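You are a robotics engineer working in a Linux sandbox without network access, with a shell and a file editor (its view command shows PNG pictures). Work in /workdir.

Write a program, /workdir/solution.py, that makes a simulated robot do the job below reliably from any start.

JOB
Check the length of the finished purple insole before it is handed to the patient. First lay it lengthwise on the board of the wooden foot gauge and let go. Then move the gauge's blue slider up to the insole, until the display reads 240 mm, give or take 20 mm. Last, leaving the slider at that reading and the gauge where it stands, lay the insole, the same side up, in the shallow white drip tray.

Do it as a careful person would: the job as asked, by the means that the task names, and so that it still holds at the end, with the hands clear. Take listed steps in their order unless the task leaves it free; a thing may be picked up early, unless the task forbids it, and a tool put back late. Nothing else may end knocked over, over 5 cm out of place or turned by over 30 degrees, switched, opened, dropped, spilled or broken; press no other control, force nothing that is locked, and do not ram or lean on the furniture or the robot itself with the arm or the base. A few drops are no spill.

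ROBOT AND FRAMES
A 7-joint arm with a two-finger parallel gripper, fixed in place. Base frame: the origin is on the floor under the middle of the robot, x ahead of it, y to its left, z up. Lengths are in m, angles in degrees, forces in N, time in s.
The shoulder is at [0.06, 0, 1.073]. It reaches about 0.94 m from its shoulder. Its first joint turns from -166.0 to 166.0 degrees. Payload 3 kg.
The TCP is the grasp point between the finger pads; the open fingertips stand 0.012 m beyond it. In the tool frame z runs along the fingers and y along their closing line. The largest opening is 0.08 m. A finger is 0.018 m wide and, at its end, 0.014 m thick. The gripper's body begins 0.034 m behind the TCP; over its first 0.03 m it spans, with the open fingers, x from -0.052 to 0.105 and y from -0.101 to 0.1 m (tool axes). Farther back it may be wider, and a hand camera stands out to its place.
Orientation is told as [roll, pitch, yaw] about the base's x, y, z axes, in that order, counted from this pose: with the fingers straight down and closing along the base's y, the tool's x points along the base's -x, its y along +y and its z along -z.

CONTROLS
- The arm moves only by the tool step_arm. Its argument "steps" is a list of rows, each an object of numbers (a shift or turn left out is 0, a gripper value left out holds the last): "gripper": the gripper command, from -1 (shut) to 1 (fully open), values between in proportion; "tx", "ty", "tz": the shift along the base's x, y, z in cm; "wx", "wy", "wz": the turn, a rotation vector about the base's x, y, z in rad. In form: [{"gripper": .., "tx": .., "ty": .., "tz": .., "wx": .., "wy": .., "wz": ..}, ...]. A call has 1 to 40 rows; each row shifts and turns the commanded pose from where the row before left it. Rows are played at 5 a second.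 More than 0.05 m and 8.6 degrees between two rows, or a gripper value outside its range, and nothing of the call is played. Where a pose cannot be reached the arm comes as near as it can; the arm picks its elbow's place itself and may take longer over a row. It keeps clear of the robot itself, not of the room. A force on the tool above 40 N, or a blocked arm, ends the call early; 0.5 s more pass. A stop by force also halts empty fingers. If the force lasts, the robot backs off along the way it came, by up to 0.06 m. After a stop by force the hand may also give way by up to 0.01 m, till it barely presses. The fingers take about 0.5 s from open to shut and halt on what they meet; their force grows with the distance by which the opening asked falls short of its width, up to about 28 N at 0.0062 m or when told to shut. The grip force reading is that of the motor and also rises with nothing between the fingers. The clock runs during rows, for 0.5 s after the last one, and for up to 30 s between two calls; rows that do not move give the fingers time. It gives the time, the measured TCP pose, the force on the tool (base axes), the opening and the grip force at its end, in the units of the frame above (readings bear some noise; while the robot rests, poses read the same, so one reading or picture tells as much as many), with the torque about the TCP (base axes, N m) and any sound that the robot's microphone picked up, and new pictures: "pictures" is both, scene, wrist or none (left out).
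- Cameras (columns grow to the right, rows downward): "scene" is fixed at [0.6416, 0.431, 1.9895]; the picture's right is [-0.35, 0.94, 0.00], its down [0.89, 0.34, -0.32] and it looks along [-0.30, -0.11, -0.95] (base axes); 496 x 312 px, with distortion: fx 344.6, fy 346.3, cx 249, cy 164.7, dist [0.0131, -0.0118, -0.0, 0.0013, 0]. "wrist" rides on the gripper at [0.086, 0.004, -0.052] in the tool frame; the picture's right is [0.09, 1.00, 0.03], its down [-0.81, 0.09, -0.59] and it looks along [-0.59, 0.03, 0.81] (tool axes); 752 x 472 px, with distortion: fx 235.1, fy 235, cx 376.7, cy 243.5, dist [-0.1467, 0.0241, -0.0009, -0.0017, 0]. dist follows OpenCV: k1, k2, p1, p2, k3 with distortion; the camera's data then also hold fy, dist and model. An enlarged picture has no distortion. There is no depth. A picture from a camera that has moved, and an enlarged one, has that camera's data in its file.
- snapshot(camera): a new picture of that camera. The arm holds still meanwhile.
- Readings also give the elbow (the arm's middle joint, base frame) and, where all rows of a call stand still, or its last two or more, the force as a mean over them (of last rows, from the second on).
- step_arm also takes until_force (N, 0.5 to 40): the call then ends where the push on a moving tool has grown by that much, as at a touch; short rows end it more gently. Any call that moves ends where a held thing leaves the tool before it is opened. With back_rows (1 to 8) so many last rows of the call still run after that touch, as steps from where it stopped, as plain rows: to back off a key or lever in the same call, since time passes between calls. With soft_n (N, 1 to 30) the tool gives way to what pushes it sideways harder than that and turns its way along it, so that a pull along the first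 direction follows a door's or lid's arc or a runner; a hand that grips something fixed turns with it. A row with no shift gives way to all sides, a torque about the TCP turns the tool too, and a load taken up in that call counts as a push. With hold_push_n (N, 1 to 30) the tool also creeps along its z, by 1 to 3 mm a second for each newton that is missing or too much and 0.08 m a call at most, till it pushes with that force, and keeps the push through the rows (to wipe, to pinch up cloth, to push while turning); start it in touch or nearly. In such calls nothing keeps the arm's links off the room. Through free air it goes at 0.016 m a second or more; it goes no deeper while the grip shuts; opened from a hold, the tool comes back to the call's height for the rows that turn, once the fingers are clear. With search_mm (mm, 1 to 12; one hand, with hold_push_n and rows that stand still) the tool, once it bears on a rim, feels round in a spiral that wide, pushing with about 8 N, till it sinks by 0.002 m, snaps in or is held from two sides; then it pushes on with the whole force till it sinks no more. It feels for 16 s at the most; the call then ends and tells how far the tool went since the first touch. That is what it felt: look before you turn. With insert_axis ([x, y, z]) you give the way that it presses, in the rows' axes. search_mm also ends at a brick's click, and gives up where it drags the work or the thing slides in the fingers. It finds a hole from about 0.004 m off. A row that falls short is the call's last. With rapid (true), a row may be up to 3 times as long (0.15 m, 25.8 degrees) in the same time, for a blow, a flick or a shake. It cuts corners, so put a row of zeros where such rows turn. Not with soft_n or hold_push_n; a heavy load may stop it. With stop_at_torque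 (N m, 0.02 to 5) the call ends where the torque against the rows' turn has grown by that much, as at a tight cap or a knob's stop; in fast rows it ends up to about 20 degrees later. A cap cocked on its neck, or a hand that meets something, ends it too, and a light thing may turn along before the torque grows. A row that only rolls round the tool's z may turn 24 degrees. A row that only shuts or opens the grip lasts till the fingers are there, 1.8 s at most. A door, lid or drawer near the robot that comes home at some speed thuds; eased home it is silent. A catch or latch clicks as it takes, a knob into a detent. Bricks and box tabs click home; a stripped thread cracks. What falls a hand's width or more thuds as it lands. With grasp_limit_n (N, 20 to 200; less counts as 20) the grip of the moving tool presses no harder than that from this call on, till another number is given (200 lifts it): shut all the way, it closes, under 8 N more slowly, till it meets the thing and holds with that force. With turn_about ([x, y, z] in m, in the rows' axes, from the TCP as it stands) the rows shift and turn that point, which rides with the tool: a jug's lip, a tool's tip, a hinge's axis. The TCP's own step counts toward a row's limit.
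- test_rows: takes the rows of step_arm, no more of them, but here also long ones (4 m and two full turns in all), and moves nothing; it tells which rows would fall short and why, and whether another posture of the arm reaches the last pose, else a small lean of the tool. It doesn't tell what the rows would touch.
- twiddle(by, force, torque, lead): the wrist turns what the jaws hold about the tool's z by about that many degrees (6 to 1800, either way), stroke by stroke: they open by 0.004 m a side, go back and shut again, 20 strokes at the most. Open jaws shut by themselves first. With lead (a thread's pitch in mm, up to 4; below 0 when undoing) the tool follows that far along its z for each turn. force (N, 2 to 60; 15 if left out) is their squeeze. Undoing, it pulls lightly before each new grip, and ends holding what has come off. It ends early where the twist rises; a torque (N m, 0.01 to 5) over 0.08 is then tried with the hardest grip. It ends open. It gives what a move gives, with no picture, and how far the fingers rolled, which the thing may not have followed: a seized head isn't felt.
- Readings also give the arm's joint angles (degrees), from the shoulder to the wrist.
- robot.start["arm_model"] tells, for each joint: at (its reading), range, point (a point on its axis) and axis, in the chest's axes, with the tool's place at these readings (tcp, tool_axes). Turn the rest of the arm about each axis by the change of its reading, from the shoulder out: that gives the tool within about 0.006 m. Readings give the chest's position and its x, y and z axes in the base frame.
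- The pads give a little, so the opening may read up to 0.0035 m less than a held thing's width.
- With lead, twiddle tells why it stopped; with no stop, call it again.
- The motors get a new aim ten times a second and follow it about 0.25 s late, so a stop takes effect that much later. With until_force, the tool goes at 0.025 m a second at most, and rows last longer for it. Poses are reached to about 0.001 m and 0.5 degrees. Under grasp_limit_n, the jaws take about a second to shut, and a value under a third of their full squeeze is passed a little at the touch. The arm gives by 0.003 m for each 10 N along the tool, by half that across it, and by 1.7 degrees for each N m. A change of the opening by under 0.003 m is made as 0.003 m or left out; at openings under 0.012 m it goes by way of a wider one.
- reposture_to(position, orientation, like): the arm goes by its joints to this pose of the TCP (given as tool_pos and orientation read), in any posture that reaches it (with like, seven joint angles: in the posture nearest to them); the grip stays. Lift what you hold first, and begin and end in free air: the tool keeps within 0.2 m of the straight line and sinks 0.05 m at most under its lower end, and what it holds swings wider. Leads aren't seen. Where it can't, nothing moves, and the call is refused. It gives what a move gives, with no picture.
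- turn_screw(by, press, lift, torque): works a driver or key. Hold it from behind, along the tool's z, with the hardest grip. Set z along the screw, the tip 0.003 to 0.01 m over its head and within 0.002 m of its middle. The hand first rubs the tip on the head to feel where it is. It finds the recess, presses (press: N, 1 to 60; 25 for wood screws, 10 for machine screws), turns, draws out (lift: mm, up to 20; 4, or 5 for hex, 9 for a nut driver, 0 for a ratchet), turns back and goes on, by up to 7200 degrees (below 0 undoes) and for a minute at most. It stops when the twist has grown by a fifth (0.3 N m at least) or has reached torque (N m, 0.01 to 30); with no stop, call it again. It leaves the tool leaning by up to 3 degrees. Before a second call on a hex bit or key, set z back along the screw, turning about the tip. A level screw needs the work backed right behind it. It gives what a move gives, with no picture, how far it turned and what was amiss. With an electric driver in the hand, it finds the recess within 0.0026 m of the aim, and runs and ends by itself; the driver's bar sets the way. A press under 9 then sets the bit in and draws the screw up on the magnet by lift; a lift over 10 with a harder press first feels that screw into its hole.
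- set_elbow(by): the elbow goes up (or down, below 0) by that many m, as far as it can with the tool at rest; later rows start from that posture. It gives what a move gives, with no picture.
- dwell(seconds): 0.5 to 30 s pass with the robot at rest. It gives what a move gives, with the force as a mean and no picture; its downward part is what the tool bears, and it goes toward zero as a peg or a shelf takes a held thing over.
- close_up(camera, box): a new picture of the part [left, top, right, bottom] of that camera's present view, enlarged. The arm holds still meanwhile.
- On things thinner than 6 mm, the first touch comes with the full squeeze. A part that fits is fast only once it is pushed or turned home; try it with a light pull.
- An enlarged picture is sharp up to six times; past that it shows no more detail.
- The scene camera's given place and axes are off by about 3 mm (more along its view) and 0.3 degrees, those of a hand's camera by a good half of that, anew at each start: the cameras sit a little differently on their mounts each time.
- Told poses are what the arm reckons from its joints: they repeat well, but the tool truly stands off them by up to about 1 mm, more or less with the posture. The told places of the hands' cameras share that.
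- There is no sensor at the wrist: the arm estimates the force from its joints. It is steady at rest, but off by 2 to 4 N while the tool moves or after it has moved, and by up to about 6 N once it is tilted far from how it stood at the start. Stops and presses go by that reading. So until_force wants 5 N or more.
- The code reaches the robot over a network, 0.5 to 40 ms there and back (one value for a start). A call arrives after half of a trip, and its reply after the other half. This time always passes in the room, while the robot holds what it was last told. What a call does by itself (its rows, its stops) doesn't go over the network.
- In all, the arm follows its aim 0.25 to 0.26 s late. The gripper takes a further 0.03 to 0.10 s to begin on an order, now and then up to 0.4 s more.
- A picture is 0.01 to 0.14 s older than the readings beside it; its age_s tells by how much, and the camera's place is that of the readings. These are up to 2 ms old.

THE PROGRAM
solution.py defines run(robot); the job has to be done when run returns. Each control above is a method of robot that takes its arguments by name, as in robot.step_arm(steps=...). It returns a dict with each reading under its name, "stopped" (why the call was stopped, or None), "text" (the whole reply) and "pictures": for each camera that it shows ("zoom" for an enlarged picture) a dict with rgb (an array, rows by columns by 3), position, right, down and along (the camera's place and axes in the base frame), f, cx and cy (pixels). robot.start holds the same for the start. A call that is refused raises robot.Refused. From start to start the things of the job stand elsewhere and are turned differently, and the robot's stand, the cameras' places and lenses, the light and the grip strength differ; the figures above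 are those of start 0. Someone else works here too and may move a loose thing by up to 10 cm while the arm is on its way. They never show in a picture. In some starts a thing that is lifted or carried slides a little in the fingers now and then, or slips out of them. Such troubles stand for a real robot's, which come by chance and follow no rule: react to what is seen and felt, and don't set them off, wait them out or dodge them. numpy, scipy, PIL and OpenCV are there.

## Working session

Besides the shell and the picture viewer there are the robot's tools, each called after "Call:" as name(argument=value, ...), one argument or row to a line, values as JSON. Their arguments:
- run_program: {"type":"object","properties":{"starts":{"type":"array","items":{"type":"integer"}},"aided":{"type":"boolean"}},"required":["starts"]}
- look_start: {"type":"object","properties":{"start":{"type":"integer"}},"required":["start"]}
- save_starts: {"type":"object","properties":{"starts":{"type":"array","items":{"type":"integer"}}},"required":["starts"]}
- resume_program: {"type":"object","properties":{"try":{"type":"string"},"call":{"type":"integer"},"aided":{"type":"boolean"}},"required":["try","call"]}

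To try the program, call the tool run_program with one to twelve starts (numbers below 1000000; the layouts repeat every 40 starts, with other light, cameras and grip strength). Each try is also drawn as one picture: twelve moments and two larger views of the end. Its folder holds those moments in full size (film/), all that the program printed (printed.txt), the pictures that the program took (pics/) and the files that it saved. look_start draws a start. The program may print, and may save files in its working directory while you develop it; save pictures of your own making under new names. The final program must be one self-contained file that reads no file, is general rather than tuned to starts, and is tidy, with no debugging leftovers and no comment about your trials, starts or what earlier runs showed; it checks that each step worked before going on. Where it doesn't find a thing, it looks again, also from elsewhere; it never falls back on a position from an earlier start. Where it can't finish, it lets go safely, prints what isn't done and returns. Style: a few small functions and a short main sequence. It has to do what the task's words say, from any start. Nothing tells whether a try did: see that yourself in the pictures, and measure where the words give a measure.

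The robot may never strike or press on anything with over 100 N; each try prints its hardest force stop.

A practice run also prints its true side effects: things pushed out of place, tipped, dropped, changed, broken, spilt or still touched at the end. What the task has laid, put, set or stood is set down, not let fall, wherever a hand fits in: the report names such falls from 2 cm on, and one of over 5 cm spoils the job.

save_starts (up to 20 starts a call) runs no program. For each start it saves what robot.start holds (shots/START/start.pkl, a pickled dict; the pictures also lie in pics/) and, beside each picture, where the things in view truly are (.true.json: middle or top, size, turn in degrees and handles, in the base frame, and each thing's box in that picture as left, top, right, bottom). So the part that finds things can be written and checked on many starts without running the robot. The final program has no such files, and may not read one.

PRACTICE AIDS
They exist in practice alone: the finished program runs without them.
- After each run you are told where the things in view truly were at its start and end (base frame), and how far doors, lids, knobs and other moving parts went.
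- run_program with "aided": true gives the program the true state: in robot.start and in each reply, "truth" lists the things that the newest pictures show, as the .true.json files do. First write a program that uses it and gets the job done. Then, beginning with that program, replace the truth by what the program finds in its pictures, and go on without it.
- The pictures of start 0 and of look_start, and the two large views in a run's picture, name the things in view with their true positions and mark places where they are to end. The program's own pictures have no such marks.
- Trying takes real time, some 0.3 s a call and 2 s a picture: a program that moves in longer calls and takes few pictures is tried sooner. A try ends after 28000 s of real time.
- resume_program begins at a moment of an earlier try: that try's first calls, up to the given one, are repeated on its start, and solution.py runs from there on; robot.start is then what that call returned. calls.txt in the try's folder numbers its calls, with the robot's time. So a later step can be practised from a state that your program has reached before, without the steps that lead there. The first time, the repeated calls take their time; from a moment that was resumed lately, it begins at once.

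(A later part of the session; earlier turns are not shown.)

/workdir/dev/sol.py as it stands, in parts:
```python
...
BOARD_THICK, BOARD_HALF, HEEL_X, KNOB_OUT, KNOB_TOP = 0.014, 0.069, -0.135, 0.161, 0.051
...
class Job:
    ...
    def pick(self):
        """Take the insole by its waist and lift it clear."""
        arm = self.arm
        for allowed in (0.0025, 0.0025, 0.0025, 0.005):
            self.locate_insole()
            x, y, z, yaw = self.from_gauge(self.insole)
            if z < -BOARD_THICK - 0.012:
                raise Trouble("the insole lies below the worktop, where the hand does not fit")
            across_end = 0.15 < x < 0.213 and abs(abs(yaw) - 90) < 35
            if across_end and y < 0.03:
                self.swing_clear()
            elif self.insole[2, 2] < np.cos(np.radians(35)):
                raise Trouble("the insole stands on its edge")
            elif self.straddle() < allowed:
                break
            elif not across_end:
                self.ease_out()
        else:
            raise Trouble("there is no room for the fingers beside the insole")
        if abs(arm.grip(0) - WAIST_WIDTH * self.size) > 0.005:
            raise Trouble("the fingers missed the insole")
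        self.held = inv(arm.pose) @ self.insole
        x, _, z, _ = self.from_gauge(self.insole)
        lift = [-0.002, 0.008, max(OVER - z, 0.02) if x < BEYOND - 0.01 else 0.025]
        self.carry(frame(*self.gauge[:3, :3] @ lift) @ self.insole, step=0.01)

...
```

```bash
cd /workdir && cp dev/sol_v025.py solution.py; n=$(ls runs | tail -1 | cut -c1-3); echo run $n; dev/st $n | grep -v "^straddle" | uniq -w 22; dev/dr $n
```

```text
run 030
--030_start35
   *** #74 limit at 40 N
PRINT Trouble: stopped in row 2: the force on the tool passed its limit at 
PRINT Trouble: TEST DROP
ease_out  [38. 39.8 18.3 20.2] tilt 13 read 241.1
PRINT Done: the gauge reads 242 mm and the insole lies in the tray.
--030_start36
ease_out  [339.7 -57.2 -13.7 -0.2] tilt 0 read 290.0
PRINT Trouble: TEST DROP
ease_out  [168. 83.9 2.3 -32.2] tilt 19 read 238.1
ease_out  [194.8 55.5 6.3 -34.2] tilt 20 read 238.1
PRINT Trouble: stopped in row 2: the held thing left the tool; the commande
PRINT Done: the gauge reads 236 mm and the insole lies in the tray.
--030_start37
ease_out  [340.2 -56.3 -13.7 -0.2] tilt 0 read 290.0
PRINT Trouble: TEST DROP
PRINT Trouble: there is no room for the fingers beside the insole
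PRINT Not done: laying the insole in the tray, leaving the slider at its re
--030_start38
ease_out  [339.9 -55.5 -14.7 -0. ] tilt 0 read 290.0
   *** #55 limit at 40 N
PRINT Trouble: TEST DROP
ease_out  [203.5 68.6 2.3 -22. ] tilt 16 read 236.5
ease_out  [228. 57.5 2.3 -24. ] tilt 17 read 236.3
PRINT Done: the gauge reads 237 mm and the insole lies in the tray.
--030_start39
ease_out  [340.2 -54.6 -14.7 0.5] tilt 0 read 290.0
PRINT Trouble: TEST DROP
PRINT Trouble: the insole has been moved
PRINT Not done: laying the insole in the tray, leaving the slider at its re
--030_start8
PRINT Trouble: TEST DROP
ease_out  [199.8 91.6 -3.7 -25.1] tilt 5 read 236.5
ease_out  [203.1 89.2 -3.7 -26.1] tilt 5 read 236.5
ease_out  [206.4 86.8 -3.7 -26.1] tilt 5 read 236.5
ease_out  [212.5 82.7 -3.7 -26.1] tilt 5 read 236.5
PRINT Trouble: there is no room for the fingers beside the insole
ease_out  [216.6 80.9 -3.7 -26.1] tilt 5 read 236.5
ease_out  [223.2 76.1 -3.7 -26.1] tilt 5 read 236.5
ease_out  [238.1 59.9 -2.7 -32.1] tilt 6 read 236.5
PRINT Done: the gauge reads 237 mm and the insole lies in the tray.
--030_start35
 #93 t=152.9 [ 72.9 5. 75.7 176.6 -8.3 1.5] TRUE ins [38. 39.8 18.3 20.2] tilt 13
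--030_start36
 #94 t=155.1 [ 77.7 4.1 77.1 175.2 -10.5 -0.7] TRUE ins [168. 83.9 2.3 -32.2] tilt 19
 #145 t=263.9 [180.3 57. 37.8 137. -17.6 -7.4] TRUE ins [201.9 -3.7 0.3 -46.2] tilt 7
--030_start37
 #95 t=156.3 [109.8 -0.6 78.2 174.2 -10.1 -0.3] TRUE ins [172. 92.1 3.3 -57.2] tilt 16
--030_start38
 #95 t=153.0 [119.3 -1.6 77.8 177.2 -7.8 0.6] TRUE ins [203.5 68.6 2.3 -22. ] tilt 16
--030_start39
 #95 t=148.8 [ 97.8 -0.3 76. 175.7 -10.2 1. ] TRUE ins [300.4 102.9 -58.7 -2.5] tilt 32
--030_start8
 #78 t=127.7 [ 92.6 1.4 77.6 175.1 -10.6 -0.4] TRUE ins [199.8 91.6 -3.7 -25.1] tilt 5
```

```bash
cd /workdir && dev/lg 030_start35 | grep -v "fit_\|match" | grep -B12 -A12 " #74 " | sed 's/ tray.*//' | cut -c1-125; grep -h "#7[0-4] " runs/030_start35/log.txt | sed 's/.*j4.7//' | cut -c1-110
```

```text
 #66 t=102.8 [ 38.2 -16.4 150.1 89.7 0.1 -0. ] op 0.0445 F [0.7, -1.3, 0.7] 
 TRUE ins [-14.1 4.4 -0.7 -0.8] tilt 0
>> straddle
 #67 t=104.1 [ 38.1 -16.5 150.1 89.7 0.1 -0. ] op 0.0695 F [0.8, -1.2, 0.9] 
 #68 t=107.6 [-65.5 6.4 75.3 174.3 -10. -0.1] op 0.0695 F [0.3, -1.2, 0.1] 
 #69 t=110.3 [-64.7 5.2 34.2 174.2 -10. 0. ] op 0.0695 F [-0.1, -0.3, 0.3] touch 
 #70 t=111.1 [-64.8 5.2 34.5 174.2 -10. 0. ] op 0.0695 F [-0.1, -0.3, 0.3] 
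 TRUE ins [-14.1 4.4 -0.7 -0.8] tilt 0
 #71 t=111.8 [-64.1 4.7 32.4 174.1 -10.4 0.3] op 0.0695 F [0.7, 0.1, -1.0] touch 
 #72 t=115.8 [-64.7 4.7 13.2 174.7 -10.3 0. ] op 0.0695 F [1.0, -1.1, 3.7] touch 
 #73 t=117.1 [-64.4 5. 13.2 174.8 -10.5 0. ] op 0.0617 F [1.4, -0.5, 7.7] 
>> carry
 #74 t=117.9 [-64.2 4.9 13.5 174.8 -10.6 0. ] op 0.0617 F [0.2, -0.4, -0.1] stopped in row 2
 !! carry stopped in row 2
 !! pick stopped in row 2
 !! lay_in_tray stopped in row 2
PRINT Trouble: stopped in row 2
>> let_go
 #75 t=118.8 [-64.2 4.9 13.3 174.8 -10.6 0. ] op 0.0617 F [0.0, 0.0, 0.6] 
 #76 t=120.2 [-64.2 4.9 13.3 174.8 -10.6 0. ] op 0.0617 F [0.0, -0.1, 0.3] touch stopped in row 4
 #77 t=121.1 [-64.2 4.9 13.3 174.8 -10.6 0. ] op 0.0717 F [0.0, 0.0, 0.1] 
 #78 t=123.2 [-64.4 4.6 129.5 174.7 -10.6 0. ] op 0.0717 F [1.4, 0.2, -0.1] 
>> lay_in_tray
>> locate_tray
 #79 t=127.4 [550.9 28.4 149. 89.7 0.2 0.3] op 0.0717 F [0.0, -0.6, 1.2] 
 117.6 -66.4   
 117.8 -66.9 touch  
 118.6 -67.1 touch  
 118.6 -67.4   
 118.6 -67.6  stopped in row 2: the force on the tool passed its limit at 40 N (the readings are from after th
```

```bash
cd /workdir/dev && python - <<'EOF'
s=open('sol.py').read()
def rep(a,b):
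    global s
    assert s.count(a)==1,a
    s=s.replace(a,b)
rep('''            across_end = 0.15 < x < 0.213 and abs(abs(yaw) - 90) < 35
''','''            across_end = -0.01 < x - KNOB_OUT < 0.052 and abs(abs(yaw) - 90) < 25
''')
rep('''        """Take the insole by its waist and lift it clear."""
''','''        """Take the insole by its waist and lift it clear; propped across the gauge's end, it is not pressed on."""
''')
open('sol.py','w').write(s)
EOF
cp sol.py ../solution.py; cd ..; python -c "import ast;ast.parse(open('solution.py').read())"; awk 'length>120' solution.py; wc -l solution.py; grep -n "truth\|open(\|pickle\|TEST\|_log" solution.py; sed -n '/def ease_out/,/def set_down/p' solution.py
```

```text
726 solution.py
    def ease_out(self):
        """Draw the insole aside with the fingertips, to make room for a finger beside it."""
        arm = self.arm
        x, y = self.from_gauge(self.insole)[0], self.from_gauge(self.insole @ WAIST)[1]
        shift = np.array([-x, -y, 0] if x < self.knob else [max(BEYOND - x, 0), 0.004 - BOARD_HALF - y, 0])
        shift *= 0.04 / max(norm(shift), 0.04)
        spot = level(self.insole @ frame(0.005, 0, 0, 180))
        arm.rise(0.03)
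        arm.grip(0)
        arm.move(spot @ frame(z=0.05))
        if arm.touch(spot @ frame(z=TIP - 0.002)) and not arm.jolted:
            pressed = frame(z=-0.002) @ arm.pose
            arm.play([pressed, frame(*self.gauge[:3, :3] @ shift) @ pressed], 0.002)
        arm.rise(0.08)

    def swing_clear(self):
        """Push an insole that is propped across the gauge's end away by its edge, in front of the board."""
        arm = self.arm
        x, y, _ = place(inv(self.gauge) @ self.insole, self.shape).T
        edge = x[y < y.min() + 0.07].min()
        beside = self.gauge @ frame(edge - 0.025, -BOARD_HALF - 0.014, 0.001 - BOARD_THICK, 90)
        arm.grip(0)
        arm.move(*(beside @ frame(z=height) @ GRASP for height in (0.1, 0.035)))
        if not arm.touch(beside @ GRASP):
            arm.touch(beside @ frame(y=-0.08) @ GRASP, step=0.003)
        arm.rise(0.1)

    def straddle(self):
        """Lower the fingers on both sides of the insole's waist; tells how far above its underside they stop."""
        arm, waist = self.arm, self.insole @ WAIST
        near, slope = waist @ frame(z=0.02) @ GRASP, norm(waist[:2, 2])
        arm.grip(WAIST_WIDTH * self.size + 0.008)
        arm.move(*(frame(z=height + 0.15 * slope) @ near for height in (0.08, 0.04)))
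        arm.touch(near, step=0.004)
        share, seen, _ = fit_insole(arm.look(), self.shape, self.insole, ANYHOW)
        if share < INSOLE_AGREES or apart(seen, self.insole) > 0.015:
            raise Trouble("the insole has been moved")
        self.insole, waist = seen, seen @ WAIST
        arm.touch(waist @ frame(z=0.018) @ GRASP, step=0.003)
        if arm.touch(waist @ frame(z=-0.005) @ GRASP):
            arm.rise(0.0005)
        return (inv(waist) @ arm.pose @ inv(GRASP))[2, 3]

    def pick(self):
        """Take the insole by its waist and lift it clear; propped across the gauge's end, it is not pressed on."""
        arm = self.arm
        for allowed in (0.0025, 0.0025, 0.0025, 0.005):
            self.locate_insole()
            x, y, z, yaw = self.from_gauge(self.insole)
            if z < -BOARD_THICK - 0.012:
                raise Trouble("the insole lies below the worktop, where the hand does not fit")
            across_end = -0.01 < x - KNOB_OUT < 0.052 and abs(abs(yaw) - 90) < 25
            if across_end and y < 0.03:
                self.swing_clear()
            elif self.insole[2, 2] < np.cos(np.radians(35)):
                raise Trouble("the insole stands on its edge")
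            elif self.straddle() < allowed:
                break
            elif not across_end:
                self.ease_out()
        else:
            raise Trouble("there is no room for the fingers beside the insole")
        if abs(arm.grip(0) - WAIST_WIDTH * self.size) > 0.005:
            raise Trouble("the fingers missed the insole")
        self.held = inv(arm.pose) @ self.insole
        x, _, z, _ = self.from_gauge(self.insole)
        lift = [-0.002, 0.008, max(OVER - z, 0.02) if x < BEYOND - 0.01 else 0.025]
        self.carry(frame(*self.gauge[:3, :3] @ lift) @ self.insole, step=0.01)

    def carry(self, *poses, step=0.02):
        """Bring the held insole through the poses, then see how it sits in the fingers."""
        arm = self.arm
        arm.move(*(pose @ inv(self.held) for pose in poses), step=step)
        view = arm.look()
        if arm.now["opening"] < 0.04:
            raise Trouble("the insole slipped out")
        share, self.insole, _ = fit_insole(view, self.shape, arm.pose @ self.held, ANYHOW)
        if share < INSOLE_AGREES or apart(self.insole, arm.pose @ inv(WAIST @ GRASP)) > 0.055:
            raise Trouble("the insole does not sit well in the fingers")
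        self.held = inv(arm.pose) @ self.insole

    def way(self, start, end):
        """The insole's poses from one x to another: low along the worktop, high across the slider.

        Toward the gauge, whose open slider is next to the sink, it crosses aslant, its toe away from the sink.
        """
        xs, *others = np.transpose([[0, 0.002, OVER, 0], [self.knob + 0.02, 0.004, OVER, -18 * (end < start)],
                                    [BEYOND, LANE, OVER, 0], [BEYOND + 0.03, LANE, 0.018, 0]])
        stops = sorted([start, end, *xs[(xs - start) * (xs - end) < 0]], key=lambda x: abs(x - start))
        return [self.gauge @ frame(x, *(np.interp(x, xs, values) for values in others)) for x in stops]

    def set_down(self, goal):
```

Call:
run_program(
  starts=[4497,781252,888647,927667,442996,86611,406352,465850,401243,630215,912909,413961],
)

```text
start 4497: the program ran to its end; ended at 183 s after 112 calls; force stops 0; side effects: none; picture: runs/031_start4497/film.png
truly, at the start (base frame, m): finished insole middle [0.369, 0.293, 0.934], turned -55.0 degrees; foot gauge board top [0.17, 0.567, 0.94], turned -46.0 degrees; foot gauge slider middle [0.288, 0.457, 0.958], slid to 0.0 (shut 0.0, open 0.13); drip mat top [0.635, 0.165, 0.93], turned 44.0 degrees; foot gauge middle [0.167, 0.55, 0.956], turned -46.0 degrees; pot autoclave latch middle [0.172, 0.761, 1.268], turned to 0.0 degrees (shut 0.0, open 90.0); air pump power switch middle [0.345, 0.674, 0.988], turned to -10.0 degrees (shut -10.0, open 10.0); pot autoclave start button middle [0.022, 0.712, 0.966], slid to -0.0 (shut 0.0, open 0.003)
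truly, at the end (base frame, m): finished insole middle [0.631, 0.168, 0.938], turned -112.0 degrees; foot gauge board top [0.17, 0.567, 0.94], turned -46.0 degrees; foot gauge slider middle [0.252, 0.494, 0.958], slid to 0.0509 (shut 0.0, open 0.13); drip mat top [0.635, 0.165, 0.93], turned 44.0 degrees; foot gauge middle [0.167, 0.55, 0.956], turned -46.0 degrees; air pump power switch middle [0.345, 0.674, 0.988], turned to -10.0 degrees (shut -10.0, open 10.0); air pump middle [0.311, 0.697, 0.962], turned -46.0 degrees; pot autoclave start button middle [0.022, 0.712, 0.966], slid to -0.0 (shut 0.0, open 0.003); pot autoclave latch middle [0.172, 0.761, 1.268], turned to 0.0 degrees (shut 0.0, open 90.0); air pump cord middle [0.391, 0.733, 0.936]; pot autoclave cord middle [0.294, 0.843, 0.978]; pot autoclave plug middle [0.351, 0.866, 1.126], turned -46.0 degrees; air pump plug middle [0.351, 0.866, 1.026], turned -46.0 degrees; pot autoclave middle [0.053, 0.867, 1.079], turned -42.0 degrees; hot tap middle [0.547, 0.583, 0.962], turned to 0.0 degrees (shut 0.0, open 120.0); pot autoclave lid middle [0.042, 0.876, 1.243], turned to -0.0 degrees (shut 0.0, open 95.0)
truly, parts that move: foot gauge slider slides from 0 (shut) to 130 (open) mm: 0 at the start, 0 to 51.1 on the way, 50.9 at the end; pot autoclave latch turns from 0 (shut) to 90 (open) degrees: 0 at the start, 0 to 0 on the way, 0 at the end; air pump power switch turns from -10 (shut) to 10 (open) degrees: -10 at the start, -10 to -10 on the way, -10 at the end; pot autoclave start button slides from 0 (shut) to 3 (open) mm: -0 at the start, -0 to -0 on the way, -0 at the end; pot autoclave lid turns from 0 (shut) to 95 (open) degrees: -0 at the start, -0 to -0 on the way, -0 at the end; hot tap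 turns from 0 (shut) to 120 (open) degrees: 0 at the start, 0 to 0 on the way, 0 at the end; cold tap turns from 0 (shut) to 120 (open) degrees: 0 at the start, 0 to 0 on the way, 0 at the end; drawer unit top drawer slides from 0 (shut) to 280 (open) mm: 0 at the start, 0 to 0 on the way, 0 at the end
Done: the gauge reads 240 mm and the insole lies in the tray.

start 781252: the program ran to its end; ended at 183 s after 112 calls; force stops 0; side effects: none; picture: runs/031_start781252/film.png
truly, at the start (base frame, m): finished insole middle [0.355, 0.312, 0.935], turned -40.0 degrees; foot gauge board top [0.13, 0.573, 0.94], turned -40.0 degrees; foot gauge slider middle [0.258, 0.476, 0.958], slid to 0.0 (shut 0.0, open 0.13); drip mat top [0.644, 0.203, 0.93], turned 49.0 degrees; drip tray middle [0.644, 0.203, 0.93], turned 49.0 degrees; cotton jar lid middle [0.685, 0.424, 1.057], turned -40.0 degrees
truly, at the end (base frame, m): finished insole middle [0.64, 0.207, 0.939], turned -107.0 degrees; foot gauge board top [0.13, 0.573, 0.94], turned -40.0 degrees; foot gauge slider middle [0.219, 0.508, 0.958], slid to 0.0508 (shut 0.0, open 0.13); drip mat top [0.644, 0.204, 0.93], turned 49.0 degrees; foot gauge middle [0.128, 0.555, 0.956], turned -40.0 degrees; air pump power switch middle [0.293, 0.697, 0.988], turned to -10.0 degrees (shut -10.0, open 10.0); air pump middle [0.257, 0.716, 0.963], turned -40.0 degrees; pot autoclave start button middle [-0.032, 0.702, 0.966], slid to -0.0 (shut 0.0, open 0.003); air pump cord middle [0.333, 0.76, 0.937]; pot autoclave cord middle [0.225, 0.86, 0.979]; pot autoclave plug middle [0.279, 0.889, 1.126], turned -40.0 degrees; air pump plug middle [0.279, 0.889, 1.026], turned -40.0 degrees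; pot autoclave middle [-0.017, 0.859, 1.079], turned -36.0 degrees; hot tap middle [0.504, 0.626, 0.962], turned to 0.0 degrees (shut 0.0, open 120.0)
truly, parts that move: foot gauge slider slides from 0 (shut) to 130 (open) mm: 0 at the start, 0 to 50.9 on the way, 50.8 at the end; air pump power switch turns from -10 (shut) to 10 (open) degrees: -10 at the start, -10 to -10 on the way, -10 at the end; pot autoclave start button slides from 0 (shut) to 3 (open) mm: -0 at the start, -0 to -0 on the way, -0 at the end; hot tap turns from 0 (shut) to 120 (open) degrees: 0 at the start, 0 to 0 on the way, 0 at the end; pot autoclave lid turns from 0 (shut) to 95 (open) degrees: -0 at the start, -0 to -0 on the way, -0 at the end; pot autoclave vent knob turns from 0 (shut) to 90 (open) degrees: 0 at the start, 0 to 0 on the way, 0 at the end; cold tap turns from 0 (shut) to 120 (open) degrees: 0 at the start, 0 to 0 on the way, 0 at the end; drawer unit top drawer slides from 0 (shut) to 280 (open) mm: 0 at the start, 0 to 0 on the way, 0 at the end
Done: the gauge reads 240 mm and the insole lies in the tray.

start 888647: the program ran to its end; ended at 313 s after 190 calls; force stops 0; side effects: none; picture: runs/031_start888647/film.png
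truly, at the start (base frame, m): finished insole middle [0.436, -0.028, 0.949], turned -87.0 degrees; foot gauge board top [0.477, 0.314, 0.954], turned -87.0 degrees; foot gauge slider middle [0.491, 0.154, 0.972], slid to 0.0 (shut 0.0, open 0.13); drip mat top [0.542, -0.294, 0.944], turned -7.0 degrees; pot autoclave latch middle [0.607, 0.458, 1.282], turned to 0.0 degrees (shut 0.0, open 90.0); foot gauge middle [0.463, 0.303, 0.97], turned -87.0 degrees; air pump power switch middle [0.679, 0.277, 1.002], turned to -10.0 degrees (shut -10.0, open 10.0); pot autoclave start button middle [0.463, 0.52, 0.98], slid to -0.0 (shut 0.0, open 0.003); air pump middle [0.668, 0.317, 0.976], turned -87.0 degrees; pot autoclave vent knob middle [0.588, 0.623, 1.312], turned to 0.0 degrees (shut 0.0, open 90.0); pot autoclave lid middle [0.587, 0.63, 1.257], turned to -0.0 degrees (shut 0.0, open 95.0); pot autoclave plug middle [0.811, 0.417, 1.14], turned -87.0 degrees
truly, at the end (base frame, m): finished insole middle [0.542, -0.29, 0.953], turned -164.0 degrees; foot gauge board top [0.477, 0.314, 0.954], turned -87.0 degrees; foot gauge slider middle [0.489, 0.206, 0.972], slid to 0.0523 (shut 0.0, open 0.13); drip mat top [0.543, -0.294, 0.944], turned -7.0 degrees; foot gauge middle [0.462, 0.303, 0.97], turned -87.0 degrees; air pump power switch middle [0.679, 0.277, 1.002], turned to -10.0 degrees (shut -10.0, open 10.0); air pump middle [0.668, 0.317, 0.976], turned -87.0 degrees; pot autoclave start button middle [0.463, 0.52, 0.98], slid to -0.0 (shut 0.0, open 0.003); pot autoclave latch middle [0.607, 0.458, 1.282], turned to 0.0 degrees (shut 0.0, open 90.0); air pump cord middle [0.752, 0.29, 0.95]; pot autoclave cord middle [0.753, 0.437, 0.992];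 pot autoclave plug middle [0.811, 0.417, 1.14], turned -87.0 degrees; air pump plug middle [0.811, 0.417, 1.04], turned -87.0 degrees; pot autoclave middle [0.589, 0.615, 1.093], turned -83.0 degrees; hot tap middle [0.768, 0.074, 0.976], turned to 0.0 degrees (shut 0.0, open 120.0); pot autoclave lid middle [0.587, 0.63, 1.257], turned to -0.0 degrees (shut 0.0, open 95.0)
truly, parts that move: foot gauge slider slides from 0 (shut) to 130 (open) mm: 0 at the start, 0 to 52.3 on the way, 52.3 at the end; pot autoclave latch turns from 0 (shut) to 90 (open) degrees: 0 at the start, 0 to 0 on the way, 0 at the end; air pump power switch turns from -10 (shut) to 10 (open) degrees: -10 at the start, -10 to -10 on the way, -10 at the end; pot autoclave start button slides from 0 (shut) to 3 (open) mm: -0 at the start, -0 to -0 on the way, -0 at the end; pot autoclave vent knob turns from 0 (shut) to 90 (open) degrees: 0 at the start, 0 to 0 on the way, 0 at the end; pot autoclave lid turns from 0 (shut) to 95 (open) degrees: -0 at the start, -0 to -0 on the way, -0 at the end; hot tap turns from 0 (shut) to 120 (open) degrees: 0 at the start, 0 to 0 on the way, 0 at the end; cold tap turns from 0 (shut) to 120 (open) degrees: 0 at the start, 0 to 0 on the way, 0 at the end
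Trouble: stopped in row 3: the held thing left the tool; the commanded pose is now the measured one
Trouble: the insole does not sit well in the fingers
Done: the gauge reads 238 mm and the insole lies in the tray.

start 927667: the program ran to its end; ended at 180 s after 112 calls; force stops 1, the hardest at 40 N; side effects: none; picture: runs/031_start927667/film.png
truly, at the start (base frame, m): finished insole middle [0.497, 0.287, 0.941], turned -51.0 degrees; foot gauge board top [0.327, 0.587, 0.946], turned -51.0 degrees; foot gauge slider middle [0.433, 0.467, 0.964], slid to 0.0 (shut 0.0, open 0.13); drip mat top [0.735, 0.13, 0.936], turned -136.0 degrees; foot gauge middle [0.321, 0.57, 0.962], turned -51.0 degrees
truly, at the end (base frame, m): finished insole middle [0.731, 0.132, 0.945], turned -112.0 degrees; foot gauge board top [0.327, 0.587, 0.946], turned -51.0 degrees; foot gauge slider middle [0.402, 0.506, 0.964], slid to 0.0504 (shut 0.0, open 0.13); drip mat top [0.735, 0.13, 0.936], turned -136.0 degrees; foot gauge middle [0.321, 0.57, 0.962], turned -51.0 degrees; air pump power switch middle [0.511, 0.677, 0.994], turned to -10.0 degrees (shut -10.0, open 10.0); air pump middle [0.479, 0.703, 0.968], turned -51.0 degrees; pot autoclave start button middle [0.193, 0.745, 0.972], slid to -0.0 (shut 0.0, open 0.003); pot autoclave latch middle [0.347, 0.78, 1.274], turned to 0.0 degrees (shut 0.0, open 90.0); air pump cord middle [0.562, 0.731, 0.942]; pot autoclave cord middle [0.476, 0.849, 0.984]; pot autoclave plug middle [0.535, 0.867, 1.132], turned -51.0 degrees; air pump plug middle [0.535, 0.867, 1.032], turned -51.0 degrees; pot autoclave middle [0.239, 0.896, 1.085], turned -47.0 degrees; hot tap middle [0.704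, 0.567, 0.968], turned to 0.0 degrees (shut 0.0, open 120.0); pot autoclave lid middle [0.228, 0.907, 1.249], turned to -0.0 degrees (shut 0.0, open 95.0)
truly, parts that move: foot gauge slider slides from 0 (shut) to 130 (open) mm: 0 at the start, 0 to 50.4 on the way, 50.4 at the end; pot autoclave latch turns from 0 (shut) to 90 (open) degrees: 0 at the start, 0 to 0 on the way, 0 at the end; air pump power switch turns from -10 (shut) to 10 (open) degrees: -10 at the start, -10 to -10 on the way, -10 at the end; pot autoclave start button slides from 0 (shut) to 3 (open) mm: -0 at the start, -0 to -0 on the way, -0 at the end; pot autoclave lid turns from 0 (shut) to 95 (open) degrees: -0 at the start, -0 to -0 on the way, -0 at the end; pot autoclave vent knob turns from 0 (shut) to 90 (open) degrees: 0 at the start, 0 to 0 on the way, 0 at the end; hot tap turns from 0 (shut) to 120 (open) degrees: 0 at the start, 0 to 0 on the way, 0 at the end; cold tap turns from 0 (shut) to 120 (open) degrees: 0 at the start, 0 to 0 on the way, 0 at the end
Done: the gauge reads 240 mm and the insole lies in the tray.

start 442996: the program ran to its end; ended at 183 s after 114 calls; force stops 0; side effects: none; picture: runs/031_start442996/film.png
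truly, at the start (base frame, m): finished insole middle [0.504, 0.336, 0.94], turned -48.0 degrees; foot gauge board top [0.318, 0.626, 0.945], turned -48.0 degrees; foot gauge slider middle [0.431, 0.512, 0.964], slid to 0.0 (shut 0.0, open 0.13); drip mat top [0.739, 0.202, 0.935], turned 39.0 degrees; drip tray middle [0.739, 0.202, 0.935], turned 39.0 degrees
truly, at the end (base frame, m): finished insole middle [0.738, 0.207, 0.944], turned -118.0 degrees; foot gauge board top [0.318, 0.625, 0.945], turned -48.0 degrees; foot gauge slider middle [0.396, 0.549, 0.964], slid to 0.0514 (shut 0.0, open 0.13); drip mat top [0.739, 0.202, 0.935], turned 39.0 degrees; foot gauge middle [0.313, 0.608, 0.961], turned -48.0 degrees; air pump power switch middle [0.497, 0.726, 0.993], turned to -10.0 degrees (shut -10.0, open 10.0); air pump middle [0.463, 0.75, 0.968], turned -48.0 degrees; pot autoclave start button middle [0.175, 0.776, 0.971], slid to -0.0 (shut 0.0, open 0.003); air pump cord middle [0.545, 0.783, 0.942]; pot autoclave cord middle [0.452, 0.896, 0.984]; air pump plug middle [0.51, 0.918, 1.031], turned -48.0 degrees; pot autoclave middle [0.213, 0.93, 1.084], turned -44.0 degrees; hot tap middle [0.695, 0.627, 0.967], turned to 0.0 degrees (shut 0.0, open 120.0); pot autoclave lid middle [0.202, 0.94, 1.248], turned to -0.0 degrees (shut 0.0, open 95.0)
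truly, parts that move: foot gauge slider slides from 0 (shut) to 130 (open) mm: 0 at the start, 0 to 51.4 on the way, 51.4 at the end; air pump power switch turns from -10 (shut) to 10 (open) degrees: -10 at the start, -10 to -10 on the way, -10 at the end; pot autoclave start button slides from 0 (shut) to 3 (open) mm: -0 at the start, -0 to -0 on the way, -0 at the end; pot autoclave lid turns from 0 (shut) to 95 (open) degrees: -0 at the start, -0 to -0 on the way, -0 at the end; hot tap turns from 0 (shut) to 120 (open) degrees: 0 at the start, 0 to 0 on the way, 0 at the end; cold tap turns from 0 (shut) to 120 (open) degrees: 0 at the start, 0 to 0 on the way, 0 at the end; drawer unit top drawer slides from 0 (shut) to 280 (open) mm: 0 at the start, 0 to 0 on the way, 0 at the end
Done: the gauge reads 239 mm and the insole lies in the tray.

start 86611: the program ran to its end; ended at 181 s after 111 calls; force stops 2, the hardest at 40 N; side effects: none; picture: runs/031_start86611/film.png
truly, at the start (base frame, m): finished insole middle [0.372, 0.323, 0.942], turned -51.0 degrees; foot gauge board top [0.144, 0.598, 0.948], turned -42.0 degrees; foot gauge slider middle [0.268, 0.495, 0.966], slid to 0.0 (shut 0.0, open 0.13); drip mat top [0.633, 0.226, 0.938], turned 48.0 degrees; foot gauge middle [0.141, 0.58, 0.964], turned -42.0 degrees; pot autoclave start button middle [-0.013, 0.732, 0.974], slid to -0.0 (shut 0.0, open 0.003); pot autoclave latch middle [0.133, 0.791, 1.275], turned to 0.0 degrees (shut 0.0, open 90.0); pot autoclave lid middle [-0.004, 0.898, 1.251], turned to -0.0 degrees (shut 0.0, open 95.0); air pump power switch middle [0.312, 0.715, 0.996], turned to -10.0 degrees (shut -10.0, open 10.0); air pump middle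 [0.276, 0.736, 0.97], turned -42.0 degrees; pot autoclave middle [0.008, 0.889, 1.087], turned -38.0 degrees
truly, at the end (base frame, m): finished insole middle [0.629, 0.228, 0.946], turned -108.0 degrees; foot gauge board top [0.144, 0.598, 0.948], turned -42.0 degrees; foot gauge slider middle [0.23, 0.529, 0.966], slid to 0.0507 (shut 0.0, open 0.13); drip mat top [0.633, 0.226, 0.938], turned 48.0 degrees; foot gauge middle [0.141, 0.58, 0.964], turned -42.0 degrees; air pump power switch middle [0.312, 0.715, 0.996], turned to -10.0 degrees (shut -10.0, open 10.0); air pump middle [0.276, 0.736, 0.97], turned -42.0 degrees; pot autoclave start button middle [-0.013, 0.732, 0.974], slid to -0.0 (shut 0.0, open 0.003); pot autoclave latch middle [0.133, 0.791, 1.275], turned to 0.0 degrees (shut 0.0, open 90.0); air pump cord middle [0.354, 0.777, 0.944]; pot autoclave cord middle [0.25, 0.88, 0.986]; pot autoclave plug middle [0.305, 0.907, 1.134], turned -42.0 degrees; air pump plug middle [0.305, 0.907, 1.034], turned -42.0 degrees; pot autoclave middle [0.008, 0.889, 1.087], turned -38.0 degrees; hot tap middle [0.519, 0.637, 0.97], turned to 0.0 degrees (shut 0.0, open 120.0); pot autoclave lid middle [-0.004, 0.898, 1.251], turned to -0.0 degrees (shut 0.0, open 95.0)
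truly, parts that move: foot gauge slider slides from 0 (shut) to 130 (open) mm: 0 at the start, 0 to 50.8 on the way, 50.7 at the end; pot autoclave start button slides from 0 (shut) to 3 (open) mm: -0 at the start, -0 to -0 on the way, -0 at the end; pot autoclave latch turns from 0 (shut) to 90 (open) degrees: 0 at the start, 0 to 0 on the way, 0 at the end; pot autoclave lid turns from 0 (shut) to 95 (open) degrees: -0 at the start, -0 to -0 on the way, -0 at the end; air pump power switch turns from -10 (shut) to 10 (open) degrees: -10 at the start, -10 to -10 on the way, -10 at the end; hot tap turns from 0 (shut) to 120 (open) degrees: 0 at the start, 0 to 0 on the way, 0 at the end; cold tap turns from 0 (shut) to 120 (open) degrees: 0 at the start, 0 to 0 on the way, 0 at the end; drawer unit top drawer slides from 0 (shut) to 280 (open) mm: 0 at the start, 0 to 0 on the way, 0 at the end
Done: the gauge reads 240 mm and the insole lies in the tray.

start 406352: the program ran to its end; ended at 349 s after 208 calls; force stops 1, the hardest at 40 N; side effects: none; picture: runs/031_start406352/film.png
truly, at the start (base frame, m): finished insole middle [0.388, 0.331, 0.937], turned -37.0 degrees; foot gauge board top [0.164, 0.614, 0.942], turned -43.0 degrees; foot gauge slider middle [0.287, 0.51, 0.961], slid to 0.0 (shut 0.0, open 0.13); drip mat top [0.647, 0.235, 0.932], turned 47.0 degrees; foot gauge middle [0.161, 0.596, 0.958], turned -43.0 degrees; pot autoclave start button middle [0.009, 0.751, 0.968], slid to -0.0 (shut 0.0, open 0.003); pot autoclave latch middle [0.156, 0.808, 1.27], turned to 0.0 degrees (shut 0.0, open 90.0); pot autoclave lid middle [0.021, 0.916, 1.246], turned to -0.0 degrees (shut 0.0, open 95.0); pot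 autoclave vent knob middle [0.027, 0.912, 1.3], turned to 0.0 degrees (shut 0.0, open 90.0); pot autoclave middle [0.033, 0.907, 1.081], turned -39.0 degrees; air pump power switch middle [0.334, 0.729, 0.99], turned to -10.0 degrees (shut -10.0, open 10.0); air pump middle [0.298, 0.75, 0.965], turned -43.0 degrees
truly, at the end (base frame, m): finished insole middle [0.644, 0.236, 0.941], turned -109.0 degrees; foot gauge board top [0.164, 0.614, 0.942], turned -43.0 degrees; foot gauge slider middle [0.25, 0.544, 0.961], slid to 0.0506 (shut 0.0, open 0.13); drip mat top [0.648, 0.235, 0.932], turned 47.0 degrees; foot gauge middle [0.161, 0.596, 0.958], turned -43.0 degrees; air pump power switch middle [0.334, 0.729, 0.99], turned to -10.0 degrees (shut -10.0, open 10.0); air pump middle [0.298, 0.75, 0.965], turned -43.0 degrees; pot autoclave start button middle [0.009, 0.751, 0.968], slid to -0.0 (shut 0.0, open 0.003); pot autoclave latch middle [0.156, 0.808, 1.27], turned to 0.0 degrees (shut 0.0, open 90.0); air pump cord middle [0.377, 0.79, 0.939]; pot autoclave cord middle [0.274, 0.895, 0.981]; pot autoclave plug middle [0.33, 0.921, 1.128], turned -43.0 degrees; air pump plug middle [0.33, 0.921, 1.028], turned -43.0 degrees; pot autoclave middle [0.033, 0.907, 1.081], turned -39.0 degrees; hot tap middle [0.54, 0.647, 0.965], turned to 0.0 degrees (shut 0.0, open 120.0); pot autoclave lid middle [0.021, 0.916, 1.246], turned to -0.0 degrees (shut 0.0, open 95.0)
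truly, parts that move: foot gauge slider slides from 0 (shut) to 130 (open) mm: 0 at the start, 0 to 50.6 on the way, 50.6 at the end; pot autoclave start button slides from 0 (shut) to 3 (open) mm: -0 at the start, -0 to -0 on the way, -0 at the end; pot autoclave latch turns from 0 (shut) to 90 (open) degrees: 0 at the start, 0 to 0 on the way, 0 at the end; pot autoclave lid turns from 0 (shut) to 95 (open) degrees: -0 at the start, -0 to -0 on the way, -0 at the end; pot autoclave vent knob turns from 0 (shut) to 90 (open) degrees: 0 at the start, 0 to 0 on the way, 0 at the end; air pump power switch turns from -10 (shut) to 10 (open) degrees: -10 at the start, -10 to -10 on the way, -10 at the end; hot tap turns from 0 (shut) to 120 (open) degrees: 0 at the start, 0 to 0 on the way, 0 at the end; cold tap turns from 0 (shut) to 120 (open) degrees: 0 at the start, 0 to 0 on the way, 0 at the end
Trouble: stopped in row 7: the held thing left the tool; the commanded pose is now the measured one
Trouble: stopped in row 7: the held thing left the tool; the commanded pose is now the measured one
Trouble: stopped in row 4: the held thing left the tool; the commanded pose is now the measured one
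Done: the gauge reads 240 mm and the insole lies in the tray.

start 465850: the program ran to its end; ended at 173 s after 111 calls; force stops 0; side effects: none; picture: runs/031_start465850/film.png
truly, at the start (base frame, m): finished insole middle [0.349, 0.32, 0.938], turned -42.0 degrees; foot gauge board top [0.134, 0.589, 0.943], turned -42.0 degrees; foot gauge slider middle [0.258, 0.486, 0.961], slid to 0.0 (shut 0.0, open 0.13); drip mat top [0.615, 0.204, 0.933], turned 52.0 degrees; foot gauge middle [0.131, 0.571, 0.959], turned -42.0 degrees; air pump power switch middle [0.301, 0.706, 0.991], turned to -10.0 degrees (shut -10.0, open 10.0); cotton jar lid middle [0.683, 0.419, 1.06], turned -42.0 degrees; hot tap middle [0.509, 0.628, 0.965], turned to 0.0 degrees (shut 0.0, open 120.0)
truly, at the end (base frame, m): finished insole middle [0.611, 0.208, 0.942], turned -104.0 degrees; foot gauge board top [0.134, 0.588, 0.943], turned -42.0 degrees; foot gauge slider middle [0.219, 0.522, 0.961], slid to 0.0533 (shut 0.0, open 0.13); drip mat top [0.615, 0.204, 0.933], turned 52.0 degrees; foot gauge middle [0.132, 0.57, 0.959], turned -42.0 degrees; air pump power switch middle [0.301, 0.706, 0.991], turned to -10.0 degrees (shut -10.0, open 10.0); air pump middle [0.266, 0.727, 0.966], turned -42.0 degrees; pot autoclave start button middle [-0.023, 0.723, 0.969], slid to -0.0 (shut 0.0, open 0.003); air pump cord middle [0.343, 0.768, 0.94]; pot autoclave cord middle [0.239, 0.871, 0.982]; air pump plug middle [0.295, 0.898, 1.029], turned -42.0 degrees; pot autoclave middle [-0.002, 0.88, 1.082], turned -38.0 degrees; hot tap middle [0.509, 0.628, 0.965], turned to 0.0 degrees (shut 0.0, open 120.0)
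truly, parts that move: foot gauge slider slides from 0 (shut) to 130 (open) mm: 0 at the start, 0 to 53.6 on the way, 53.3 at the end; air pump power switch turns from -10 (shut) to 10 (open) degrees: -10 at the start, -10 to -10 on the way, -10 at the end; hot tap turns from 0 (shut) to 120 (open) degrees: 0 at the start, 0 to 0 on the way, 0 at the end; pot autoclave start button slides from 0 (shut) to 3 (open) mm: -0 at the start, -0 to -0 on the way, -0 at the end; pot autoclave lid turns from 0 (shut) to 95 (open) degrees: -0 at the start, -0 to -0 on the way, -0 at the end; pot autoclave vent knob turns from 0 (shut) to 90 (open) degrees: 0 at the start, 0 to 0 on the way, 0 at the end; cold tap turns from 0 (shut) to 120 (open) degrees: 0 at the start, 0 to 0 on the way, 0 at the end; drawer unit top drawer slides from 0 (shut) to 280 (open) mm: 0 at the start, 0 to 0 on the way, 0 at the end
Done: the gauge reads 237 mm and the insole lies in the tray.

start 401243: the program ran to its end; ended at 175 s after 112 calls; force stops 1, the hardest at 40 N; side effects: none; picture: runs/031_start401243/film.png
truly, at the start (base frame, m): finished insole middle [0.516, 0.267, 0.943], turned -52.0 degrees; foot gauge board top [0.282, 0.562, 0.948], turned -43.0 degrees; foot gauge slider middle [0.404, 0.457, 0.967], slid to 0.0 (shut 0.0, open 0.13); drip mat top [0.763, 0.179, 0.938], turned 47.0 degrees; foot gauge middle [0.279, 0.544, 0.964], turned -43.0 degrees
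truly, at the end (base frame, m): finished insole middle [0.759, 0.183, 0.947], turned -110.0 degrees; foot gauge board top [0.282, 0.562, 0.948], turned -43.0 degrees; foot gauge slider middle [0.367, 0.492, 0.967], slid to 0.051 (shut 0.0, open 0.13); drip mat top [0.763, 0.179, 0.938], turned 47.0 degrees; foot gauge middle [0.279, 0.544, 0.964], turned -43.0 degrees; air pump power switch middle [0.453, 0.676, 0.996], turned to -10.0 degrees (shut -10.0, open 10.0); air pump middle [0.417, 0.697, 0.971], turned -43.0 degrees; pot autoclave start button middle [0.128, 0.7, 0.974], slid to -0.0 (shut 0.0, open 0.003); pot autoclave latch middle [0.276, 0.756, 1.276], turned to 0.0 degrees (shut 0.0, open 90.0); air pump cord middle [0.496, 0.736, 0.945]; pot autoclave cord middle [0.394, 0.842, 0.987]; pot autoclave plug middle [0.45, 0.868, 1.134], turned -43.0 degrees; air pump plug middle [0.45, 0.868, 1.034], turned -43.0 degrees; pot autoclave middle [0.153, 0.856, 1.087], turned -39.0 degrees; hot tap middle [0.658, 0.593, 0.97], turned to 0.0 degrees (shut 0.0, open 120.0); pot autoclave lid middle [0.141, 0.865, 1.251], turned to -0.0 degrees (shut 0.0, open 95.0)
truly, parts that move: foot gauge slider slides from 0 (shut) to 130 (open) mm: 0 at the start, 0 to 51.2 on the way, 51 at the end; pot autoclave latch turns from 0 (shut) to 90 (open) degrees: 0 at the start, 0 to 0 on the way, 0 at the end; air pump power switch turns from -10 (shut) to 10 (open) degrees: -10 at the start, -10 to -10 on the way, -10 at the end; pot autoclave start button slides from 0 (shut) to 3 (open) mm: -0 at the start, -0 to -0 on the way, -0 at the end; pot autoclave lid turns from 0 (shut) to 95 (open) degrees: -0 at the start, -0 to -0 on the way, -0 at the end; pot autoclave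 vent knob turns from 0 (shut) to 90 (open) degrees: 0 at the start, 0 to 0 on the way, 0 at the end; hot tap turns from 0 (shut) to 120 (open) degrees: 0 at the start, 0 to 0 on the way, 0 at the end; cold tap turns from 0 (shut) to 120 (open) degrees: 0 at the start, 0 to 0 on the way, 0 at the end
Done: the gauge reads 239 mm and the insole lies in the tray.

start 630215: the program ran to its end; ended at 245 s after 151 calls; force stops 0; side effects: none; picture: runs/031_start630215/film.png
truly, at the start (base frame, m): finished insole middle [0.492, 0.103, 0.936], turned -45.0 degrees; foot gauge board top [0.277, 0.426, 0.941], turned -48.0 degrees; foot gauge slider middle [0.389, 0.311, 0.96], slid to 0.0 (shut 0.0, open 0.13); drip mat top [0.721, 0.003, 0.931], turned 42.0 degrees
truly, at the end (base frame, m): finished insole middle [0.715, 0.007, 0.94], turned -114.0 degrees; foot gauge board top [0.276, 0.426, 0.941], turned -49.0 degrees; foot gauge slider middle [0.353, 0.349, 0.96], slid to 0.0519 (shut 0.0, open 0.13); drip mat top [0.718, 0.006, 0.931], turned 42.0 degrees; foot gauge middle [0.271, 0.408, 0.957], turned -49.0 degrees; air pump power switch middle [0.457, 0.525, 0.989], turned to -10.0 degrees (shut -10.0, open 10.0); air pump middle [0.424, 0.549, 0.964], turned -48.0 degrees; pot autoclave start button middle [0.136, 0.577, 0.967], slid to -0.0 (shut 0.0, open 0.003); pot autoclave latch middle [0.288, 0.62, 1.269], turned to 0.0 degrees (shut 0.0, open 90.0); air pump cord middle [0.505, 0.581, 0.938]; pot autoclave cord middle [0.413, 0.695, 0.98]; pot autoclave plug middle [0.472, 0.716, 1.127], turned -48.0 degrees; air pump plug middle [0.472, 0.716, 1.027], turned -48.0 degrees; pot autoclave middle [0.174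, 0.731, 1.08], turned -44.0 degrees; hot tap middle [0.654, 0.424, 0.964], turned to 0.0 degrees (shut 0.0, open 120.0); pot autoclave lid middle [0.163, 0.741, 1.245], turned to -0.0 degrees (shut 0.0, open 95.0)
truly, parts that move: foot gauge slider slides from 0 (shut) to 130 (open) mm: 0 at the start, 0 to 51.9 on the way, 51.9 at the end; pot autoclave latch turns from 0 (shut) to 90 (open) degrees: 0 at the start, 0 to 0 on the way, 0 at the end; air pump power switch turns from -10 (shut) to 10 (open) degrees: -10 at the start, -10 to -10 on the way, -10 at the end; pot autoclave start button slides from 0 (shut) to 3 (open) mm: -0 at the start, -0 to -0 on the way, -0 at the end; pot autoclave lid turns from 0 (shut) to 95 (open) degrees: -0 at the start, -0 to -0 on the way, -0 at the end; hot tap turns from 0 (shut) to 120 (open) degrees: 0 at the start, 0 to 0 on the way, 0 at the end; pot autoclave vent knob turns from 0 (shut) to 90 (open) degrees: 0 at the start, 0 to 0 on the way, 0 at the end; cold tap turns from 0 (shut) to 120 (open) degrees: 0 at the start, 0 to 0 on the way, 0 at the end
Trouble: stopped in row 6: the held thing left the tool; the commanded pose is now the measured one
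Done: the gauge reads 239 mm and the insole lies in the tray.

start 912909: the program ran to its end; ended at 177 s after 112 calls; force stops 0; side effects: none; picture: runs/031_start912909/film.png
truly, at the start (base frame, m): finished insole middle [0.497, 0.197, 0.932], turned -46.0 degrees; foot gauge board top [0.3, 0.48, 0.938], turned -46.0 degrees; foot gauge slider middle [0.417, 0.37, 0.956], slid to 0.0 (shut 0.0, open 0.13); drip mat top [0.773, 0.072, 0.928], turned -137.0 degrees; foot gauge middle [0.296, 0.463, 0.954], turned -46.0 degrees; pot autoclave latch middle [0.303, 0.674, 1.266], turned to 0.0 degrees (shut 0.0, open 90.0); pot autoclave start button middle [0.153, 0.625, 0.964], slid to -0.0 (shut 0.0, open 0.003); air pump power switch middle [0.475, 0.586, 0.986], turned to -10.0 degrees (shut -10.0, open 10.0); air pump middle [0.441, 0.609, 0.96], turned -46.0 degrees; pot autoclave lid middle [0.173, 0.79, 1.241], turned to -0.0 degrees (shut 0.0, open 95.0)
truly, at the end (base frame, m): finished insole middle [0.77, 0.076, 0.936], turned -113.0 degrees; foot gauge board top [0.3, 0.48, 0.938], turned -46.0 degrees; foot gauge slider middle [0.382, 0.407, 0.956], slid to 0.0515 (shut 0.0, open 0.13); drip mat top [0.774, 0.073, 0.928], turned -137.0 degrees; foot gauge middle [0.297, 0.463, 0.954], turned -46.0 degrees; air pump power switch middle [0.475, 0.586, 0.986], turned to -10.0 degrees (shut -10.0, open 10.0); air pump middle [0.441, 0.609, 0.96], turned -46.0 degrees; pot autoclave start button middle [0.153, 0.625, 0.964], slid to -0.0 (shut 0.0, open 0.003); pot autoclave latch middle [0.303, 0.674, 1.266], turned to 0.0 degrees (shut 0.0, open 90.0); air pump cord middle [0.522, 0.645, 0.934]; pot autoclave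 cord middle [0.425, 0.755, 0.976]; pot autoclave plug middle [0.482, 0.778, 1.124], turned -46.0 degrees; air pump plug middle [0.482, 0.778, 1.024], turned -46.0 degrees; pot autoclave middle [0.185, 0.78, 1.077], turned -42.0 degrees; hot tap middle [0.677, 0.494, 0.96], turned to 0.0 degrees (shut 0.0, open 120.0); pot autoclave lid middle [0.173, 0.79, 1.241], turned to -0.0 degrees (shut 0.0, open 95.0)
truly, parts that move: foot gauge slider slides from 0 (shut) to 130 (open) mm: 0 at the start, 0 to 51.5 on the way, 51.5 at the end; pot autoclave latch turns from 0 (shut) to 90 (open) degrees: 0 at the start, 0 to 0 on the way, 0 at the end; pot autoclave start button slides from 0 (shut) to 3 (open) mm: -0 at the start, -0 to -0 on the way, -0 at the end; air pump power switch turns from -10 (shut) to 10 (open) degrees: -10 at the start, -10 to -10 on the way, -10 at the end; pot autoclave lid turns from 0 (shut) to 95 (open) degrees: -0 at the start, -0 to -0 on the way, -0 at the end; pot autoclave vent knob turns from 0 (shut) to 90 (open) degrees: 0 at the start, 0 to 0 on the way, 0 at the end; hot tap turns from 0 (shut) to 120 (open) degrees: 0 at the start, 0 to 0 on the way, 0 at the end; cold tap turns from 0 (shut) to 120 (open) degrees: 0 at the start, 0 to 0 on the way, 0 at the end
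Done: the gauge reads 239 mm and the insole lies in the tray.

start 413961: the program ran to its end; ended at 180 s after 111 calls; force stops 1, the hardest at 40 N; side effects: none; picture: runs/031_start413961/film.png
truly, at the start (base frame, m): finished insole middle [0.584, 0.25, 0.931], turned -50.0 degrees; foot gauge board top [0.41, 0.547, 0.936], turned -50.0 degrees; foot gauge slider middle [0.518, 0.428, 0.955], slid to 0.0 (shut 0.0, open 0.13); drip mat top [0.832, 0.094, 0.926], turned 47.0 degrees; foot gauge middle [0.404, 0.53, 0.952], turned -50.0 degrees
truly, at the end (base frame, m): finished insole middle [0.828, 0.095, 0.935], turned -109.0 degrees; foot gauge board top [0.41, 0.547, 0.936], turned -50.0 degrees; foot gauge slider middle [0.484, 0.468, 0.955], slid to 0.0523 (shut 0.0, open 0.13); drip mat top [0.832, 0.094, 0.926], turned 47.0 degrees; foot gauge middle [0.404, 0.53, 0.952], turned -50.0 degrees; air pump power switch middle [0.593, 0.64, 0.984], turned to -10.0 degrees (shut -10.0, open 10.0); air pump middle [0.56, 0.665, 0.959], turned -50.0 degrees; pot autoclave start button middle [0.274, 0.703, 0.962], slid to -0.0 (shut 0.0, open 0.003); pot autoclave latch middle [0.427, 0.741, 1.264], turned to 0.0 degrees (shut 0.0, open 90.0); air pump cord middle [0.643, 0.694, 0.933]; pot autoclave cord middle [0.555, 0.812, 0.975]; pot autoclave plug middle [0.614, 0.83, 1.123], turned -50.0 degrees; air pump plug middle [0.614, 0.83, 1.022], turned -50.0 degrees; pot autoclave middle [0.317, 0.855, 1.075], turned -46.0 degrees; hot tap middle [0.787, 0.532, 0.959], turned to 0.0 degrees (shut 0.0, open 120.0); pot autoclave lid middle [0.307, 0.866, 1.24], turned to -0.0 degrees (shut 0.0, open 95.0)
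truly, parts that move: foot gauge slider slides from 0 (shut) to 130 (open) mm: 0 at the start, 0 to 52.4 on the way, 52.3 at the end; pot autoclave latch turns from 0 (shut) to 90 (open) degrees: 0 at the start, 0 to 0 on the way, 0 at the end; air pump power switch turns from -10 (shut) to 10 (open) degrees: -10 at the start, -10 to -10 on the way, -10 at the end; pot autoclave start button slides from 0 (shut) to 3 (open) mm: -0 at the start, -0 to -0 on the way, -0 at the end; pot autoclave lid turns from 0 (shut) to 95 (open) degrees: -0 at the start, -0 to -0 on the way, -0 at the end; hot tap turns from 0 (shut) to 120 (open) degrees: 0 at the start, 0 to 0 on the way, 0 at the end; cold tap turns from 0 (shut) to 120 (open) degrees: 0 at the start, 0 to 0 on the way, 0 at the end; drawer unit top drawer slides from 0 (shut) to 280 (open) mm: 0 at the start, 0 to 0 on the way, 0 at the end
Done: the gauge reads 239 mm and the insole lies in the tray.
```

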